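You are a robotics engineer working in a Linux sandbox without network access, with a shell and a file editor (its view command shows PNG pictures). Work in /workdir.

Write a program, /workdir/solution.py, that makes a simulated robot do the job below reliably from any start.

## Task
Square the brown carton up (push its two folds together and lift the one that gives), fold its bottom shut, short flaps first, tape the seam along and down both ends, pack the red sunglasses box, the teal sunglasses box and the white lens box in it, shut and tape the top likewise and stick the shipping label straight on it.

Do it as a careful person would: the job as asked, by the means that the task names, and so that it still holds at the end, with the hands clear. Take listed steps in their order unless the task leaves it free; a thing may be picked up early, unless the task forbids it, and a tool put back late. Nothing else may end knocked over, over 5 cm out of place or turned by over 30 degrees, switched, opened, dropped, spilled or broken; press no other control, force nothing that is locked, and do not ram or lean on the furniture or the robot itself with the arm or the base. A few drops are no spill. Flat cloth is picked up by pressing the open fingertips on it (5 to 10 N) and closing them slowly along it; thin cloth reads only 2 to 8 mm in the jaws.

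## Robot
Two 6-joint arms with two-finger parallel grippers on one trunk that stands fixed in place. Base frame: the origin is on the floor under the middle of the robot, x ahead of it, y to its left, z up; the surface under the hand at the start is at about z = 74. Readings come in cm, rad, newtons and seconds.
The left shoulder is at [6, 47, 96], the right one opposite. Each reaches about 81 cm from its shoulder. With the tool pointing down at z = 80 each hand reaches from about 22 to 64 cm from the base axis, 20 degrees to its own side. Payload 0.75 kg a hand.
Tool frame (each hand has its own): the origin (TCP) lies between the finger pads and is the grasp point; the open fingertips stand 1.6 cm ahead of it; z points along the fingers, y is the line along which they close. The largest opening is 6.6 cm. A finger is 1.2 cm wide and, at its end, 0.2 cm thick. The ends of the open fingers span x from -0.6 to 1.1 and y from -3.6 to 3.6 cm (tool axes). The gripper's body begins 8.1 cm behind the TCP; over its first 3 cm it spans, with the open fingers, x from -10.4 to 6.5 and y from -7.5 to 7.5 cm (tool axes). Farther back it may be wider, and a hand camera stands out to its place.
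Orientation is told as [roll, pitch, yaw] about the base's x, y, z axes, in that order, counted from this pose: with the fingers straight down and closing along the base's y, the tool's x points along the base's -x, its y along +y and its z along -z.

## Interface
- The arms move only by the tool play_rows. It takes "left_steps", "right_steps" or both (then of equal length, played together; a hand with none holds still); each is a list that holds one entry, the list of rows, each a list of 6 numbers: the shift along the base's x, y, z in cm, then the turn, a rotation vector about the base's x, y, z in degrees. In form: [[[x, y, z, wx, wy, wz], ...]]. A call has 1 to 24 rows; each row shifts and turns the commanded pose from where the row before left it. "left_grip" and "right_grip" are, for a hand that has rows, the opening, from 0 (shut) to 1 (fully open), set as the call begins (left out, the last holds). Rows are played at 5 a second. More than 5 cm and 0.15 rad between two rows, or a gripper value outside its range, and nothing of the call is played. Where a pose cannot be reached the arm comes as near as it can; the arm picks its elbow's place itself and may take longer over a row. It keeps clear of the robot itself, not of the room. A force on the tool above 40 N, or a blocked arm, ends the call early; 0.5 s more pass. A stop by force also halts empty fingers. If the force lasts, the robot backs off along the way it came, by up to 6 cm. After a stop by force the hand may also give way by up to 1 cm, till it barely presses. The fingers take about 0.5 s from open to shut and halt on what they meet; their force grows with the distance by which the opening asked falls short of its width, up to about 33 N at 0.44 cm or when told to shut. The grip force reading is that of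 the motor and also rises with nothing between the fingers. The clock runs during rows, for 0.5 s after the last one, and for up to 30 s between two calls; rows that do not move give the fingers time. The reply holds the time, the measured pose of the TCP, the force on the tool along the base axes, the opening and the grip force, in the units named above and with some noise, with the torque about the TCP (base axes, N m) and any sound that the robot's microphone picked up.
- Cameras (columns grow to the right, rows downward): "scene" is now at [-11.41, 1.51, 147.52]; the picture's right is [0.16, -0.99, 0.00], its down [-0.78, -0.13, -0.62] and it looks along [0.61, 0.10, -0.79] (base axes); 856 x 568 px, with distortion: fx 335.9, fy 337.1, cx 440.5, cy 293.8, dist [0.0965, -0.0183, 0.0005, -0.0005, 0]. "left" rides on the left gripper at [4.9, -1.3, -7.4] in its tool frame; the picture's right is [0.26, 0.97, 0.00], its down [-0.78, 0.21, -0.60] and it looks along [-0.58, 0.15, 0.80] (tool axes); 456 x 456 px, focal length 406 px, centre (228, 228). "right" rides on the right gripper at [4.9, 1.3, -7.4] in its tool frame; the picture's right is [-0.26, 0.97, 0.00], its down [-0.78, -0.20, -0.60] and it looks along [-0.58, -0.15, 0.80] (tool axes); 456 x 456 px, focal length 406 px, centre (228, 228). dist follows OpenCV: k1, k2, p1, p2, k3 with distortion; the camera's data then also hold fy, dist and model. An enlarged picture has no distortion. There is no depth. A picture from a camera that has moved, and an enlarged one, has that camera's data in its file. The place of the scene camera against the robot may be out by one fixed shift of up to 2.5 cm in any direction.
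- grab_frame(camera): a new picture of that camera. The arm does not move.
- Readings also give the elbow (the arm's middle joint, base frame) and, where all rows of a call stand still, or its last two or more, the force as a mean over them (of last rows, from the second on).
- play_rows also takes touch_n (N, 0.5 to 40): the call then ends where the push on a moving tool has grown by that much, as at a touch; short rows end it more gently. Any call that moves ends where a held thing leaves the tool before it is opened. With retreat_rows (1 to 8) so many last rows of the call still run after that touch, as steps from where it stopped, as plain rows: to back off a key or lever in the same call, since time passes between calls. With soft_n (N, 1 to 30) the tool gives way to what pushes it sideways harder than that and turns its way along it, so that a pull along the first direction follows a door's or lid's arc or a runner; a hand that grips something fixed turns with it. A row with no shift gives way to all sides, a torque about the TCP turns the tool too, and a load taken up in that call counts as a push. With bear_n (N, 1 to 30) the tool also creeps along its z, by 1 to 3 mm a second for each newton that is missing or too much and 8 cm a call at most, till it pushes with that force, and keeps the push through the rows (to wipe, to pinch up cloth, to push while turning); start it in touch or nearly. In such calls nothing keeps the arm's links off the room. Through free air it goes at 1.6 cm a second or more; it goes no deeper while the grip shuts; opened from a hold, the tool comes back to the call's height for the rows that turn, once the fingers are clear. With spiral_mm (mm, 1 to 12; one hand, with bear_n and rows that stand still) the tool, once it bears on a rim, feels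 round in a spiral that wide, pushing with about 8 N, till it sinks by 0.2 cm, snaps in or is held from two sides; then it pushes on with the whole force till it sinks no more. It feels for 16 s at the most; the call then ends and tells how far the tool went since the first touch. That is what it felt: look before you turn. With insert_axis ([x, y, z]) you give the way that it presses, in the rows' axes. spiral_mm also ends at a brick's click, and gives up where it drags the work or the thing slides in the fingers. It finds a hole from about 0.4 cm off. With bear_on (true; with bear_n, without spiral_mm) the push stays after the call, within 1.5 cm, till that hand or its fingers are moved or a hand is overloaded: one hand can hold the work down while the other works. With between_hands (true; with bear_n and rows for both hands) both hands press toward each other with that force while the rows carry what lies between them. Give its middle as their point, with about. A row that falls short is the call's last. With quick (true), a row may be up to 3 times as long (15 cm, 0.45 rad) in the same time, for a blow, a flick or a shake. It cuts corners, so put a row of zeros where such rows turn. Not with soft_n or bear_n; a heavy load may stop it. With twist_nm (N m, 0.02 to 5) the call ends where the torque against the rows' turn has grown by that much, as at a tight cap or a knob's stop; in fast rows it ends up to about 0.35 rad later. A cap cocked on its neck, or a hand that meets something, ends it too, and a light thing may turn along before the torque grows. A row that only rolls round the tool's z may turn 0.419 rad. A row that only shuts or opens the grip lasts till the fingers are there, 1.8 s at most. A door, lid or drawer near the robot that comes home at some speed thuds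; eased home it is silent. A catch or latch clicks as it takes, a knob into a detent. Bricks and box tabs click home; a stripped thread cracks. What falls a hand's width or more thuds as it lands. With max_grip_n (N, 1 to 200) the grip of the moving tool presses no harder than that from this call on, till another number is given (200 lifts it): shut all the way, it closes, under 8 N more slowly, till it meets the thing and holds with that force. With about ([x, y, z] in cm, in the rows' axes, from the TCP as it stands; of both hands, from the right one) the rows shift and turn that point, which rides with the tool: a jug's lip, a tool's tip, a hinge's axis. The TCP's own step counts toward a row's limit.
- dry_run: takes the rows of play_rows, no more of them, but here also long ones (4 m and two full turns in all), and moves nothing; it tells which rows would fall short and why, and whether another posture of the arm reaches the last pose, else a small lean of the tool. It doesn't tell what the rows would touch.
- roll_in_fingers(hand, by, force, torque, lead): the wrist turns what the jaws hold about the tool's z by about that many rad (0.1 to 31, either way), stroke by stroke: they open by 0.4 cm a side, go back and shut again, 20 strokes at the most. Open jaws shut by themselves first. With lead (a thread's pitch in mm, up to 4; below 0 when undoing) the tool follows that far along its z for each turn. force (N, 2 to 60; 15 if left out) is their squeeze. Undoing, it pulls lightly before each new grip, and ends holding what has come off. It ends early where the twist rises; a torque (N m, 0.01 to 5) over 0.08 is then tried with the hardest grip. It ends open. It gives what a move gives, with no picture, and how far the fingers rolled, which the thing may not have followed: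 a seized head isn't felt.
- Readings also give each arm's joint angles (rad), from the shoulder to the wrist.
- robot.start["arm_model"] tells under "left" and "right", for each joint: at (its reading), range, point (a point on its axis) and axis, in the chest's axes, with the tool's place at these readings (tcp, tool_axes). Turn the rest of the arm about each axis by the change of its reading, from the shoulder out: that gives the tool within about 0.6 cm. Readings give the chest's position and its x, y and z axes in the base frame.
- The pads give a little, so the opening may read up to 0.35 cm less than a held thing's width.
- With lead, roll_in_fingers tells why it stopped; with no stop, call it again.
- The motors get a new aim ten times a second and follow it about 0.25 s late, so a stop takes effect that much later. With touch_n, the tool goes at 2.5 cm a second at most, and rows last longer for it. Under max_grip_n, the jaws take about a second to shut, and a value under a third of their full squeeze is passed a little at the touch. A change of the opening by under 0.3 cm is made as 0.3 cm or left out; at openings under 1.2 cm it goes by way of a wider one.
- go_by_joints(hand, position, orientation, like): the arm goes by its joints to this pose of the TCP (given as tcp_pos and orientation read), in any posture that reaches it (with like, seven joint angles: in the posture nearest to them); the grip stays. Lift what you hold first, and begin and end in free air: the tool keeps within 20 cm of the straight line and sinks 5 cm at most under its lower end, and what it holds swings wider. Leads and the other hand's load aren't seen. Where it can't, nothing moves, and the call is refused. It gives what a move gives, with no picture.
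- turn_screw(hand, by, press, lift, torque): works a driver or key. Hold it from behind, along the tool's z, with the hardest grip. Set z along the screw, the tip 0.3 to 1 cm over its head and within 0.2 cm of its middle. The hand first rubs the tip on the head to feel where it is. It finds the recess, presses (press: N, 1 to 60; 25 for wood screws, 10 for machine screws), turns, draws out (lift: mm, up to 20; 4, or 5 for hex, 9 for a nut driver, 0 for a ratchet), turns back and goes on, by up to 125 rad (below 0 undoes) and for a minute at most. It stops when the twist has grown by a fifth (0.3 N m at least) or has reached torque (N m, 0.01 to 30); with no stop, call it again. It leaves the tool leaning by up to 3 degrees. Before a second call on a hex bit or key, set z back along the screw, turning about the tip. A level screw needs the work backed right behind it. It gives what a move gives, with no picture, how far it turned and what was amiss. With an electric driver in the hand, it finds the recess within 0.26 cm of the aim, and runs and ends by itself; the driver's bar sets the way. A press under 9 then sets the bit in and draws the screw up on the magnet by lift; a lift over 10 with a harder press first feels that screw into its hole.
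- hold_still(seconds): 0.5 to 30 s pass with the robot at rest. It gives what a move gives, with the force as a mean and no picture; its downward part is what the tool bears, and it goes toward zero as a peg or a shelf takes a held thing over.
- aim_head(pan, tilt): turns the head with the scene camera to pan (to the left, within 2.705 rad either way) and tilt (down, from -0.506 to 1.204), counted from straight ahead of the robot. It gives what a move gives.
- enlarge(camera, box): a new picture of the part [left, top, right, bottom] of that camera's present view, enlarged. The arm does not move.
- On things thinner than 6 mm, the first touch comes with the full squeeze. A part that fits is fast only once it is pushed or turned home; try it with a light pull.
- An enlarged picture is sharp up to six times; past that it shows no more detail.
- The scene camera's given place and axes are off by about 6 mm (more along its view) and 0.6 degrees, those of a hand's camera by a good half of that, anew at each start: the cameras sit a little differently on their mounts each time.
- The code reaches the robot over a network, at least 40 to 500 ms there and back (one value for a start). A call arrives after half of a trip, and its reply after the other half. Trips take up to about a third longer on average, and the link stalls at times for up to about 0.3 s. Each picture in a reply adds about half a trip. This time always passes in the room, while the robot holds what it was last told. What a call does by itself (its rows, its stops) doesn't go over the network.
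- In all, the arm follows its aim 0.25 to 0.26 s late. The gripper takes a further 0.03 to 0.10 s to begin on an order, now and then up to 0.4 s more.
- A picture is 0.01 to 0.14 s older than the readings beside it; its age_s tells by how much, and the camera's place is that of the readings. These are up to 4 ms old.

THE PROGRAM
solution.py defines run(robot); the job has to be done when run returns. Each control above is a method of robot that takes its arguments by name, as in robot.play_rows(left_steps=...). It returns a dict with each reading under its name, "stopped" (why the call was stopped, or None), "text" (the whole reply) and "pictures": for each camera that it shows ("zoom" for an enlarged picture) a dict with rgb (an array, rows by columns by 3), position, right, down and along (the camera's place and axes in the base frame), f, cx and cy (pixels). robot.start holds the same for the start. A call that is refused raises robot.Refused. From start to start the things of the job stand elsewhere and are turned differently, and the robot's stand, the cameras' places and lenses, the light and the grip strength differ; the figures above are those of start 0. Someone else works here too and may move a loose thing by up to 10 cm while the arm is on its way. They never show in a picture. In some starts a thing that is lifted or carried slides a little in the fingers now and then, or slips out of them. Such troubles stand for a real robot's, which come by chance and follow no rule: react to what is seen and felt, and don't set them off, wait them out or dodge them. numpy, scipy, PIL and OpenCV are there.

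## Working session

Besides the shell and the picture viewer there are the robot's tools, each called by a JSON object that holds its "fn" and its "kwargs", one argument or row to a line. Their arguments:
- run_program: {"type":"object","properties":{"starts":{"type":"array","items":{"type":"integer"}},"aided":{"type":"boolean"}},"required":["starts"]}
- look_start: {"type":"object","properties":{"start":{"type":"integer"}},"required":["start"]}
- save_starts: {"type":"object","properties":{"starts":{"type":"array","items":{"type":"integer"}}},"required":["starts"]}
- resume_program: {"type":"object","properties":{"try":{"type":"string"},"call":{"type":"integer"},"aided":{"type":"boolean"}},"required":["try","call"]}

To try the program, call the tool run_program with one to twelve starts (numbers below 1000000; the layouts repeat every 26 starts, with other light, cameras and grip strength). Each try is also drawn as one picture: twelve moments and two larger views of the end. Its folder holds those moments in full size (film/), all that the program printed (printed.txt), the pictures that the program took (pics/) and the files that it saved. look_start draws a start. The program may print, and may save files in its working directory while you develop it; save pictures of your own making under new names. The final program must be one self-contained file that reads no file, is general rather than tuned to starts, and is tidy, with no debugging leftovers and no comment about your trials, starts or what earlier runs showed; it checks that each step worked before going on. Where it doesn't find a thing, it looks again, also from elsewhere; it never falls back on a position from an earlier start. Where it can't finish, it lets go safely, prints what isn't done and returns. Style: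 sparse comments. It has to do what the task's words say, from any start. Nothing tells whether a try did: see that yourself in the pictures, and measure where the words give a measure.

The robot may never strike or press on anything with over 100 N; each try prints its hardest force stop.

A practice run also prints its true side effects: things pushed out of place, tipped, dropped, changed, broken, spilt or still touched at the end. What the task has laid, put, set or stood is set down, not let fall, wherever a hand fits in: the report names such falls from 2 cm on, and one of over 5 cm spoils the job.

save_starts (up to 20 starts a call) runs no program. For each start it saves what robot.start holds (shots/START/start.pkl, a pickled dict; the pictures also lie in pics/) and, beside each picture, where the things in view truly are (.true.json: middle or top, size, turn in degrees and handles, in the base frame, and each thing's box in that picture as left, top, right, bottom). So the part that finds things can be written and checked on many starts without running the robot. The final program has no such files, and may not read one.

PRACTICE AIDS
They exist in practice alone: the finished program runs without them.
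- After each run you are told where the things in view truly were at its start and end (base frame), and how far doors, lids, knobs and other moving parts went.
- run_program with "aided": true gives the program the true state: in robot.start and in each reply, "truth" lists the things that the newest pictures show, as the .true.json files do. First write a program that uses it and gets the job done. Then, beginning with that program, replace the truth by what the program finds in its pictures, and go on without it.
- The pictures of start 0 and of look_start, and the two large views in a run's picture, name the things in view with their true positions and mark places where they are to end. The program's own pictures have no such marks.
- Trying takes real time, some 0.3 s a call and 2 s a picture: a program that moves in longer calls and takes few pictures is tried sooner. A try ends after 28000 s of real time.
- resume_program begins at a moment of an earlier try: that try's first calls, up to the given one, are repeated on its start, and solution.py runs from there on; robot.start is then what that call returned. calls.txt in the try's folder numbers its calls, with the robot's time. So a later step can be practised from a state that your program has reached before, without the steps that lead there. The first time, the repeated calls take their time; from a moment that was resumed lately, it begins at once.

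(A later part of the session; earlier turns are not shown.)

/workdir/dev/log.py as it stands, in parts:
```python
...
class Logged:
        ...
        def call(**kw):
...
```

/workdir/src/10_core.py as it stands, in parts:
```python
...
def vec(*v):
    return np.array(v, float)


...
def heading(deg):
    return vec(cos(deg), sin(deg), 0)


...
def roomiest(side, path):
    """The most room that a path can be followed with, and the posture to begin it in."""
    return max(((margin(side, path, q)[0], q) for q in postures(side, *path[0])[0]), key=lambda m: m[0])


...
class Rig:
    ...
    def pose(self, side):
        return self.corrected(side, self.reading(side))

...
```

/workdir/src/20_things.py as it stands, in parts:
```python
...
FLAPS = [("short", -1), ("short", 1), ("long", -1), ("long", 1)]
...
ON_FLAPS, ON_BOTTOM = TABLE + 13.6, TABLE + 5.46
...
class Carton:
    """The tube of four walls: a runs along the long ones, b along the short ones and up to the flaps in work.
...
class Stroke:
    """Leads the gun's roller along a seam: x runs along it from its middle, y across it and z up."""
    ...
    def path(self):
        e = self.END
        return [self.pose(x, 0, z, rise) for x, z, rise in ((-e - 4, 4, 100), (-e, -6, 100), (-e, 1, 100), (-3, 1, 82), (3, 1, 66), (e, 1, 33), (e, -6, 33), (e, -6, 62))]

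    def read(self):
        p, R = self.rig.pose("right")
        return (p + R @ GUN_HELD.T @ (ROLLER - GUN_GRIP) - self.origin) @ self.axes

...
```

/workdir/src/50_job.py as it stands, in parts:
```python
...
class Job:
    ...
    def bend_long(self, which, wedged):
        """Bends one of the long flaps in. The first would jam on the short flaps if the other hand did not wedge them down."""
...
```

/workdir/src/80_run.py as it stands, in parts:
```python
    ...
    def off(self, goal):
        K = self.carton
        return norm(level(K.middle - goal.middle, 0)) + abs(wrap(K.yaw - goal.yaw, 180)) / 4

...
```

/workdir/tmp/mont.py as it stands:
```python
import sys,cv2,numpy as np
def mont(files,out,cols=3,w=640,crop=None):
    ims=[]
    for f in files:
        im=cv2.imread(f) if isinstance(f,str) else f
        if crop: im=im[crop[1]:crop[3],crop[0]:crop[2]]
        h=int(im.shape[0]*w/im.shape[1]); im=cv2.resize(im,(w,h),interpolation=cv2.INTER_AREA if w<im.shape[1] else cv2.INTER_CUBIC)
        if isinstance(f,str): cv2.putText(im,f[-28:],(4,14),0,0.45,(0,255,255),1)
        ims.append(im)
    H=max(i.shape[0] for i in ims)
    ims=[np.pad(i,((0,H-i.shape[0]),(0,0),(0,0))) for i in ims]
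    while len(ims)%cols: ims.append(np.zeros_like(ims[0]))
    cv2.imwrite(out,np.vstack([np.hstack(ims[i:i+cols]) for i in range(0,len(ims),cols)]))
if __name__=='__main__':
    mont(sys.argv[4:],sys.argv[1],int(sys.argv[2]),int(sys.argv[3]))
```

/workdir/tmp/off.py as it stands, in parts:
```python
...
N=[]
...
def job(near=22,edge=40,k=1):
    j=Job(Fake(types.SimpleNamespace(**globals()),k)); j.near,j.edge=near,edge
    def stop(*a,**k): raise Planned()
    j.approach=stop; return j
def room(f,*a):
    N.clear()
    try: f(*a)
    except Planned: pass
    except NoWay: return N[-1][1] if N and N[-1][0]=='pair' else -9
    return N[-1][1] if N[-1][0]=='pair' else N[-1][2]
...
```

```bash
cd /workdir && grep -n "^23[5-9] \|^24[0-9] \|^27[5-9] \|^28[0-9] " runs/082_start3/log.txt | cut -d: -f2 | sed 's/  */ /g; s/\[ /[/g; s/\. / /g; s/\.\]/]/g; s/ \]/]/g; s/play_ //' | cut -c1-130; cat > lg.sh <<'E'
#!/bin/bash
# lg.sh from to [run]   (call numbers)
cd /workdir; d=${3:+$(ls -d runs/$3*|tail -1)}; d=${d:-$(ls -d runs/*|tail -1)}
awk -v a=$1 -v b=$2 '/^[0-9]/{n=$1} n>=a&&n<=b' $d/log.txt | sed 's/  */ /g; s/\[ /[/g; s/\. / /g; s/\.\]/]/g; s/ \]/]/g; s/play_ //; s/STOP stopped in row \([0-9]*\) ([a-z]* hand): the force on the tool changed.*/TOUCH/; s/; the commanded pose.*//' | tr -d "'" | cut -c1-${W:-150}
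E
cat > pic.py <<'E'
"""pic.py run call... -> tmp/m.png of the pictures of these calls"""
import sys,glob,os,re
run=sorted(glob.glob('/workdir/runs/%s*'%sys.argv[1]))[-1]
files=sorted(glob.glob(run+'/pics/*.png'),key=lambda f:(int(os.path.basename(f).split('_')[0]),f))
calls=[int(l.split()[0]) for l in open(run+'/log.txt') if re.match(r'\d+ (enlar)',l)]
z=[f for f in files if 'zoom' in f]
m=dict(zip(calls[::-1],z[::-1]))
want=[min((c for c in m if c>=int(a)),default=max(m)) for a in sys.argv[4:]]
print(len(calls),len(z),want)
os.system('python3 /workdir/tmp/mont.py /workdir/tmp/m.png %s %s %s'%(sys.argv[2],sys.argv[3],' '.join(m[c] for c in want)))
E
python3 pic.py 082_start3 3 500 238 274 278 442 519 552
```

```text
235 {'right_grip'
236 R d[16.5 2.9 -19.4] tip[43.4 -48.7 86.7] F[-3 2 0] g0.0 
237 R d[1.6 0.4 -4.5] tip[45.1 -48.4 82.3] F[-3 0 1] g0.0 
238 {'left_grip'
239 L d[24.1 -35.6 -14.1] tip[50.2 15.6 91.5] F[-3 1 -0] g0.0 
240 L d[-5 -18.6 -10.8] tip[45.4 -3 80.7] F[-2 3 1] g0.0 
241 enlar {'camera'
242 L d[0 -0 -5.9] tip[45.4 -3.2 75.1] F[0 1 2] g0.0 R d[-0.1 0 -6.5] tip[45.5 -48.5 76.1] F[0 0 1] g0.0 
243 {'touch_n'
244 {'touch_n'
245 {'touch_n'
246 {'touch_n'
247 R d[0.2 0 0.8] tip[45.4 -48.4 75.1] F[3 0 -2] g0.0 
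248 R d[-0 5.5 0] tip[45.3 -43.2 75] F[4 -1 -2] g0.0 
249 R d[0 -5.5 -0] tip[45.3 -48.3 75.6] F[-1 1 -0] g0.0 
275 R d[16.2 4.1 -17.7] tip[43.1 -47.6 88.4] F[-2 1 0] g0.0 
276 R d[2.4 0.9 -5.9] tip[45.4 -46.7 82.7] F[-2 0 1] g0.0 
277 L d[23.3 -37.7 -15.6] tip[49.4 13.5 90.4] F[-2 1 -1] g0.0 
278 L d[-4.2 -14.9 -9.1] tip[45.2 -1.7 81.4] F[-3 3 0] g0.0 
279 enlar {'camera'
280 L d[0 -0.1 -5.9] tip[45.3 -2 75.8] F[1 -1 1] g0.0 R d[0 -0 -6.5] tip[45.9 -46.7 76.4] F[1 -0 1] g0.0 
281 {'touch_n'
282 {'touch_n'
283 {'touch_n'
284 {'touch_n'
285 R d[-0.1 -0.1 0.8] tip[45.6 -46.7 74.2] F[2 -1 -3] g0.0 
286 R d[-0.1 5.5 0] tip[45.7 -42.8 74.2] F[3 -12 -1] g0.0 
287 R d[0.1 -5.5 -0] tip[45.5 -46.5 74.7] F[-1 0 0] g0.0 
288 R d[0 -0 0.3] tip[45.3 -46.5 74.2] F[0 -1 -3] g0.0 
289 R d[-0.1 5.5 0] tip[45.7 -42.9 74.4] F[3 -12 -2] g0.0 
120 120 [241, 274, 279, 442, 519, 552]
```

```bash
cd /workdir && ./lg.sh 242 250 082_start3; ./lg.sh 280 284 082_start3; grep calibrated runs/082_start3/notes.txt | cut -c1-250
```

```text
242 L d[0 -0 -5.9] tip[45.4 -3.2 75.1] F[0 1 2] g0.0 R d[-0.1 0 -6.5] tip[45.5 -48.5 76.1] F[0 0 1] g0.0 
243 {touch_n: 7} L d[0 -0.1 -5.5] tip[45.3 -3.2 74.1] F[1 -2 4] g0.0 TOUCH
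244 {touch_n: 7} L d[0 -0.1 -4.6] tip[45.3 -3.4 74.1] F[1 -2 3] g0.0 TOUCH
245 {touch_n: 7} R d[-0.1 0 -5.6] tip[45.5 -48.4 75.1] F[-2 0 0] g0.0 TOUCH
246 {touch_n: 7} R d[-0 0 -4.7] tip[45.6 -48.4 75.1] F[-1 -0 -0] g0.0 TOUCH
247 R d[0.2 0 0.8] tip[45.4 -48.4 75.1] F[3 0 -2] g0.0 
248 R d[-0 5.5 0] tip[45.3 -43.2 75] F[4 -1 -2] g0.0 
249 R d[0 -5.5 -0] tip[45.3 -48.3 75.6] F[-1 1 -0] g0.0 
250 R d[-0 0 0.4] tip[45 -48.3 75.2] F[0 -0 -2] g0.0 
280 L d[0 -0.1 -5.9] tip[45.3 -2 75.8] F[1 -1 1] g0.0 R d[0 -0 -6.5] tip[45.9 -46.7 76.4] F[1 -0 1] g0.0 
281 {touch_n: 7} L d[0 -0.1 -5.5] tip[45.3 -1.9 74.2] F[1 -2 2] g0.0 TOUCH
282 {touch_n: 7} L d[0 -0.1 -3.9] tip[45.2 -2 74.2] F[1 -1 -1] g0.0 TOUCH
283 {touch_n: 7} R d[0 -0 -5.6] tip[46 -46.7 74.1] F[-1 -0 6] g0.0 TOUCH
284 {touch_n: 7} R d[0 -0 -3.4] tip[46 -46.7 74.1] F[-2 -0 5] g0.0 TOUCH
   calibrated [-0.2  -0.89  0.95 -0.56  0.06 -0.16 -1.26  0.09 -0.36  2.1  -2.31  0.06 -0.88 -0.24  0.04  1.24  1.45 -0.01] 26 0.04 [ 0.03 -0.03]
   calibrated [ 0.02 -0.81  1.   -0.61  0.39 -0.17 -1.26  0.39 -0.25  2.04 -2.37 -0.01 -0.95  0.35 -0.01  1.21  1.44  0.03] 26 0.05 [0.04 0.87]
   calibrated [-0.12 -0.81  0.94 -0.61  0.22 -0.14 -1.19  0.39 -0.3   2.06 -2.36  0.02 -0.84  0.02  0.04  1.23  1.41  0.02] 26 0.05 [0.06 0.12]
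```

View /workdir/tmp/m.png

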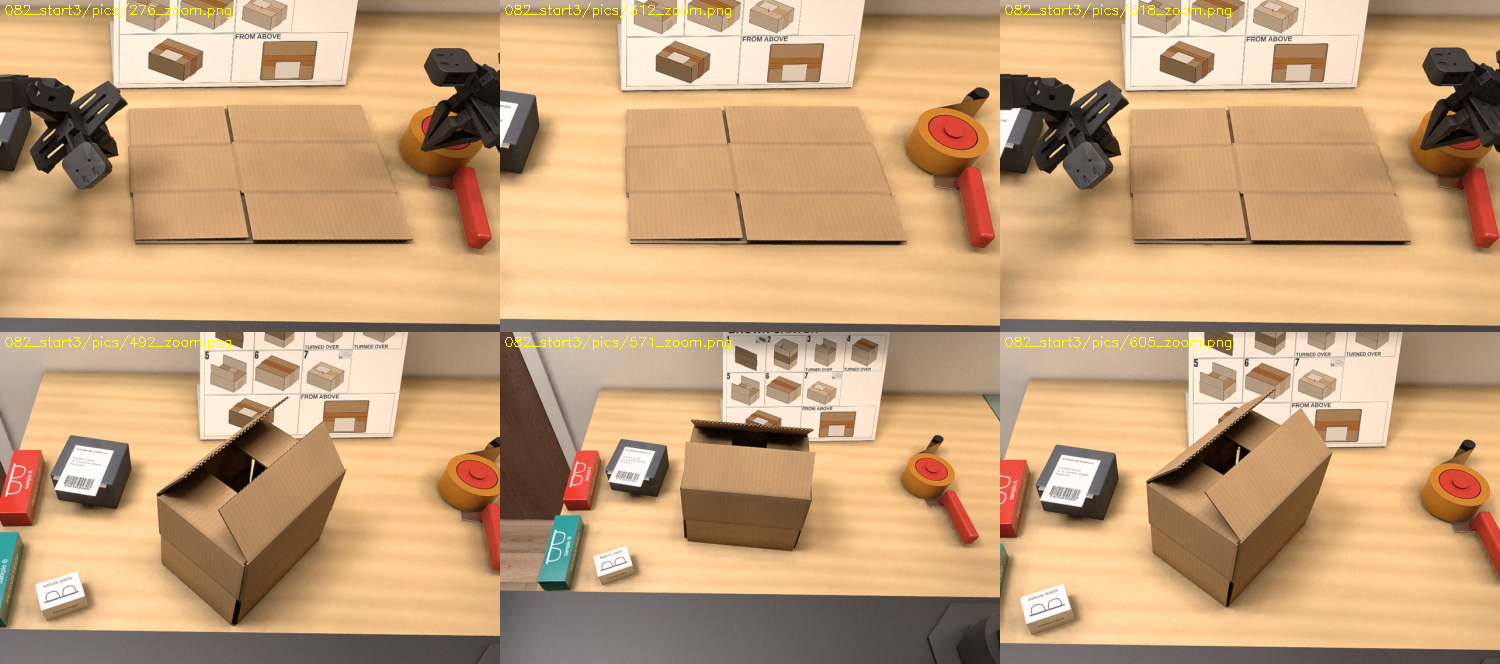

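```bash
cd /workdir && cat > tmp/m1.py <<'E'
exec(open('/workdir/tmp/off.py').read())
H=ON_FLAPS if sys.argv[1]=='b' else ON_BOTTOM
def C(x,y,yaw,s,l1,l2): return Carton(vec(x,y,H),heading(yaw),flaps=dict(zip(FLAPS,(s,s,l1,l2))))
def bend(j,which,w):
    N.clear()
    try: j.bend_long(which,w)
    except Planned: pass
    return max(min(n[2],n[3]) for n in N if len(n)==5)
for x in (38,41,44):
  for y in (-17,-14,-11):
    out=[]
    for yaw in (-55,-47,-39,-31):
        j=job(26,40); j.enter=lambda *a,**k:None; r=[]
        j.carton=C(x,y,yaw,0,0,0); r.append(room(j.fold))
        j.carton=C(x,y,yaw,48,0,0); r.append(room(j.tuck,134))
        j.carton=C(x,y,yaw,78,0,0); r.append(bend(j,[-1,1],True))
        j.carton=C(x,y,yaw,86,0,39); r.append(bend(j,[-1],False))
        j.carton=C(x,y,yaw,86,41,38); r.append(room(j.press_long))
        r.append(roomiest('right',Stroke(j.rig,j.carton).path())[0]/10)
        out.append(' '.join('%3d'%min(20,max(-99,round(10*v))) for v in r))
    print(x,y,' | '.join(out),flush=True)
E
(time python3 tmp/m1.py b > tmp/mb.txt) 2>&1 | grep real & python3 tmp/m1.py t > tmp/mt.txt; wait; cat tmp/mb.txt; echo; cat tmp/mt.txt
```

```text
real	2m2.285s
38 -17   6  11  12  16 -22  16 |   6   7  20  20  -6  20 |   5   7  20  20  11  20 |  -3  10  20  19  20  11
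38 -14  12  16  14  15   0 -12 |  12  16  20  20  15  20 |   4  16  20  20  20  20 |   5  16  20  20  20   8
38 -11   6  16  16  19  20 -41 |  12  16  19  20  20   4 |   6  16  20  20  20  20 |   4  14  20  20  20   3
41 -17  -7   2  10  20 -39  16 |  -5   3  20  18 -24  20 |  -5   0  20  20  -6  18 |  -5  -1  20  19  14 -13
41 -14  12  16  12  18 -18 -12 |   4  16  20  20  -3  20 |   6  16  20  20  15  15 |  -2   7  20  20  20 -17
41 -11  12  16  15  16   2 -41 |   6  16  15  20  17   6 |   4  18  20  20  20  11 |  -2  13  20  20  20 -22
44 -17 -22 -13   9  20 -57  14 | -16  -6  14  16 -43  20 |  -5  -5  20  20 -24  -7 |  -5  -5  19  17  -5 -39
44 -14   1  10  11  20 -37 -14 |   5   7  11  14 -22  20 |  -2   7  20  20  -3 -10 |  -2   5  19  20  16 -42
44 -11   6  16  14  18 -17 -42 |   6  18  14  18   1   5 |  -2  13  20  20  17 -13 |   0  12  19  20  20 -47

38 -17  12  16  20  20   5  19 |  12  16  14  20  16  20 |   8  14  13  20  18  20 |   6  12  11  14  20  20
38 -14  12  16  20  20  18   8 |  12  16  16  20  20  20 |  12  16  18  20  20  20 |  10  16  12  20  19  20
38 -11   6  16  20  20  19 -21 |   6  16  17  20  20  16 |   6  16  20  20  19  20 |   4  16  12  20  20  20
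41 -17   8  14  20  20 -13  19 |   6  12  20  20   2  20 |   6  11  16  20  14  20 |   5   7  11  13  16  20
41 -14  12  16  20  20   9   8 |  12  16  20  20  17  20 |   8  16  17  19  20  20 |   4  15  11  20  20  20
41 -11   6  16  20  20  19 -21 |   6  16  20  20  20  16 |   4  16  20  20  20  20 |   6  16  16  20  18  18
44 -17  -6   4  19  20 -32  18 |  -2   7  19  20 -14  20 |  -3   6  15  20   2  20 |  -5   0  12  11  11   0
44 -14  12  16  20  20 -10   6 |   8  16  20  20   8  20 |   6  15  19  20  16  20 |   4   9  15  20  18  -4
44 -11  12  16  20  20  10 -23 |   4  16  20  20  18  16 |   6  13  20  20  20  20 |  -2  13  19  20  20  -9
```

```bash
cd /workdir && ./lg.sh 528 545 082_start3; ./lg.sh 556 572 082_start3; ./lg.sh 588 606 082_start3
```

```text
528 L d[-0.1 -0 -5.1] tip[41.1 7.1 92.1] F[-1 -0 10] g6.6 R d[-0.1 -0 -5.1] tip[41 -19.5 92] F[1 1 1] g6.6 
529 L d[-0.2 0.3 -1.2] tip[40.9 7.3 91.3] F[2 -2 10] g6.6 
530 R d[-0.3 0.1 -0.5] tip[40.7 -19.3 91.4] F[1 0 1] g6.6 
531 L d[0 -1.5 -0] tip[41.3 6.5 91] F[-1 8 12] g6.6 R d[-0 1.5 0] tip[40.6 -18.6 90.9] F[-3 -8 1] g6.6 
532 L d[0 -0.5 -0] tip[41.3 6 91] F[-2 8 12] g6.6 R d[-0 0.5 0] tip[41 -18.4 90.9] F[-3 -10 1] g6.6 
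533 L d[0 -0.5 -0] tip[41.1 5.5 91] F[-2 8 11] g6.6 R d[-0 0.5 0] tip[41.1 -17.9 90.9] F[-2 -11 3] g6.6 
534 L d[0 -0.5 -0] tip[41.1 5 91] F[-4 8 10] g6.6 R d[-0 0.5 0] tip[41.3 -17.7 90.9] F[-1 -12 3] g6.6 
535 L d[0 -0.5 -0] tip[41.2 4.5 91] F[-2 7 11] g6.6 R d[-0 0.5 0] tip[41.3 -17.2 91] F[-1 -12 3] g6.6 
536 L d[0 -0.5 -0] tip[41.4 4.3 91] F[-4 12 12] g6.6 R d[-0 0.5 0] tip[41.7 -17.2 90.9] F[-0 -17 6] g6.6 
537 L d[0 -0.5 -0] tip[41.8 4.2 91] F[-6 23 15] g6.6 R d[-0 0.5 0] tip[42.1 -17.2 90.9] F[1 -22 5] g6.6 
538 L d[0 0 2] tip[41.5 4.3 91] F[-4 14 9] g6.6 R d[0.1 0 2] tip[41.9 -17.1 91] F[4 -17 -2] g6.6 
539 L d[-5.1 -6.8 0] tip[36.8 -1.7 91.4] F[-6 20 9] g6.6 R d[4.2 -3 -0.1] tip[45.3 -19.6 92.4] F[4 -15 -1] g6.6 
540 L d[-2.6 -8 0] tip[32.5 -10.6 91.7] F[-10 14 9] g6.6 R d[3.6 -0.9 -0] tip[48.6 -20.7 92.8] F[6 -8 2] g6.6 
541 L d[-0 0 -2.5] tip[32.6 -10.6 91.2] F[-12 11 18] g6.6 R d[-0 -0 -2.5] tip[48.8 -20.7 91] F[11 -8 6] g6.6 
542 L d[-2.6 1.7 -0.1] tip[32.6 -8.6 90.8] F[8 -8 14] g6.6 R d[2.5 -1.6 0] tip[49.5 -20 90.5] F[-5 0 3] g6.6 
543 L d[0 -0.1 7.1] tip[30.9 -8.4 92.7] F[0 -1 -2] g6.6 R d[0 0.1 7] tip[49.7 -20.3 95] F[-0 0 -2] g6.6 
MARK tape
544 L d[-2.2 0 1.2] tip[28.8 -8.6 94] F[0 -2 -2] g6.6 
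545 L d[-2.2 0 1.2] tip[26.7 -8.7 95.1] F[-1 0 -3] g6.6 
556 enlar {camera: scene} 
557 L d[0.2 0 -4.8] tip[35 -0.7 91.8] F[1 0 2] g6.6 R d[-0 -0 -5] tip[52.1 -20.1 91.9] F[0 0 4] g6.6 
558 L d[-0.1 -0.1 0.1] tip[34.9 -0.7 91.7] F[-1 2 2] g6.6 
559 R d[-0.3 0.1 -0.5] tip[51.9 -20.1 91.1] F[2 1 4] g6.6 
560 L d[1.1 -1 -0] tip[35.8 -1.6 91.4] F[-0 3 2] g6.6 R d[-1.1 1 -0] tip[50.9 -19.3 90.5] F[8 -1 7] g6.6 
561 L d[0.4 -0.3 -0] tip[36.1 -2 91.4] F[-3 4 1] g6.6 R d[-0.4 0.3 -0] tip[50.5 -19 90.5] F[7 -1 8] g6.6 
562 L d[0.4 -0.3 -0] tip[36.4 -2.3 91.4] F[-1 4 1] g6.6 R d[-0.4 0.3 -0] tip[50.1 -18.8 90.5] F[7 -2 8] g6.6 
563 L d[0.4 -0.3 -0] tip[36.9 -2.6 91.5] F[-1 4 2] g6.6 R d[-0.4 0.3 -0] tip[50 -18.6 90.6] F[8 -2 8] g6.6 
564 L d[0.4 -0.3 -0] tip[37.3 -3 91.6] F[-0 5 2] g6.6 R d[-0.4 0.3 -0] tip[49.5 -18.1 90.5] F[6 -2 7] g6.6 
565 L d[0.4 -0.3 -0] tip[37.7 -3.2 91.6] F[-1 6 2] g6.6 R d[-0.4 0.3 -0] tip[49 -17.6 90.6] F[7 -0 6] g6.6 
566 L d[0.4 -0.3 -0] tip[38.2 -3.5 91.7] F[-1 5 4] g6.6 R d[-0.4 0.3 -0] tip[48.7 -17.5 90.6] F[6 -2 6] g6.6 
567 L d[0.4 -0.3 -0] tip[38.5 -3.8 91.6] F[-0 6 3] g6.6 R d[-0.4 0.3 -0] tip[48.2 -17 90.5] F[6 -2 7] g6.6 
568 L d[0.4 -0.3 -0] tip[39.1 -4.1 91.6] F[-1 6 3] g6.6 R d[-0.4 0.3 -0] tip[48 -16.9 90.5] F[6 -3 6] g6.6 
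569 L d[0.4 -0.3 -0] tip[39.5 -4.4 91.6] F[-0 8 3] g6.6 R d[-0.4 0.3 0] tip[47.7 -16.6 90.6] F[7 -2 7] g6.6 
570 L d[0.4 -0.3 -0] tip[39.8 -4.7 91.3] F[-1 4 2] g6.6 R d[-0.4 0.3 0] tip[46.9 -15.8 90.3] F[4 1 1] g6.6 
571 {left_grip: 1.0} L d[0 0 0] tip[39.7 -4.8 91.3] F[-2 4 1] g6.6 
572 {right_grip: 1.0} R d[0 -0 -0] tip[46.9 -15.8 90.3] F[5 -1 2] g6.6 
588 enlar {camera: scene} 
589 L d[0.1 0 -4.9] tip[27 -9.6 91.5] F[-0 -1 1] g6.6 R d[-0 -0 -5] tip[48.6 -22.8 91.8] F[0 1 6] g6.6 
590 L d[-0 -0 0.3] tip[26.9 -9.6 91.4] F[-0 3 0] g6.6 
591 R d[-0.3 -0.1 -0.9] tip[48.4 -23 91.1] F[6 -0 12] g6.6 
592 L d[1.3 -0.6 -0] tip[28 -10.1 91.3] F[-1 5 -0] g6.6 R d[-1.4 0.6 -0] tip[47.5 -22.8 91.1] F[10 -3 14] g6.6 
593 L d[0.4 -0.2 -0] tip[28.4 -10.3 91.3] F[-1 4 -0] g6.6 R d[-0.5 0.2 -0] tip[47.2 -22.7 91.1] F[9 -3 15] g6.6 
594 L d[0.4 -0.2 -0] tip[28.3 -10.6 91.2] F[-5 6 1] g6.6 R d[-0.5 0.2 -0] tip[46.8 -22.7 91] F[11 -3 14] g6.6 
595 L d[0.4 -0.2 -0] tip[28.2 -10.9 91] F[-9 11 2] g6.6 R d[-0.5 0.2 -0] tip[46.3 -22.6 91] F[10 -5 15] g6.6 
596 L d[0.4 -0.2 -0] tip[28.2 -11.3 91] F[-11 14 3] g6.6 R d[-0.5 0.2 -0] tip[45.8 -22.4 91] F[9 -6 15] g6.6 
597 L d[0.4 -0.2 -0] tip[28.1 -11.8 91] F[-13 14 3] g6.6 R d[-0.5 0.2 -0] tip[45.3 -22.1 91] F[9 -4 14] g6.6 
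598 L d[0.4 -0.2 -0] tip[28.1 -12 91] F[-14 15 4] g6.6 R d[-0.5 0.2 -0] tip[44.9 -22 91] F[11 -5 14] g6.6 
599 L d[0.4 -0.2 -0] tip[28.1 -12.4 91] F[-18 18 5] g6.6 R d[-0.5 0.2 -0] tip[44.9 -22.1 91] F[16 -8 14] g6.6 
600 L d[0.4 -0.2 -0] tip[28 -12.7 90.9] F[-23 22 6] g6.6 R d[-0.5 0.2 -0] tip[44.8 -22.3 91] F[20 -11 14] g6.6 
601 L d[-0 -0 2] tip[27.9 -12.8 91.3] F[-17 13 -3] g6.6 R d[0 0 2] tip[44.7 -22.4 91.2] F[17 -7 2] g6.6 
602 L d[2.5 2.7 0] tip[29.7 -11.1 91] F[-20 3 5] g6.6 R d[0.8 0.6 0] tip[45.7 -21.7 91.1] F[22 -8 0] g6.6 
603 L d[2.6 2.5 -0] tip[33.1 -8.3 90.9] F[-19 7 3] g6.6 R d[0.7 0.7 0] tip[47.3 -21.7 91.1] F[23 -13 1] g6.6 
604 L d[0.1 0 -2.4] tip[33.4 -8.4 90.9] F[-27 21 18] g6.6 R d[-0 -0 -2.5] tip[47.6 -21.7 91.1] F[18 -19 13] g6.6 
605 L d[-2.1 2 0.1] tip[34.5 -5.2 89.3] F[2 -6 0] g6.6 R d[2.3 -2 -0] tip[47.4 -21.2 91.1] F[-2 -0 14] g6.6 
606 L d[-0.3 -0.1 6.8] tip[34.3 -5.2 95.2] F[-0 -0 -2] g6.6 R d[0.1 0 7] tip[47.1 -21.5 94.7] F[-0 1 -2] g6.6 
MARK tape
```

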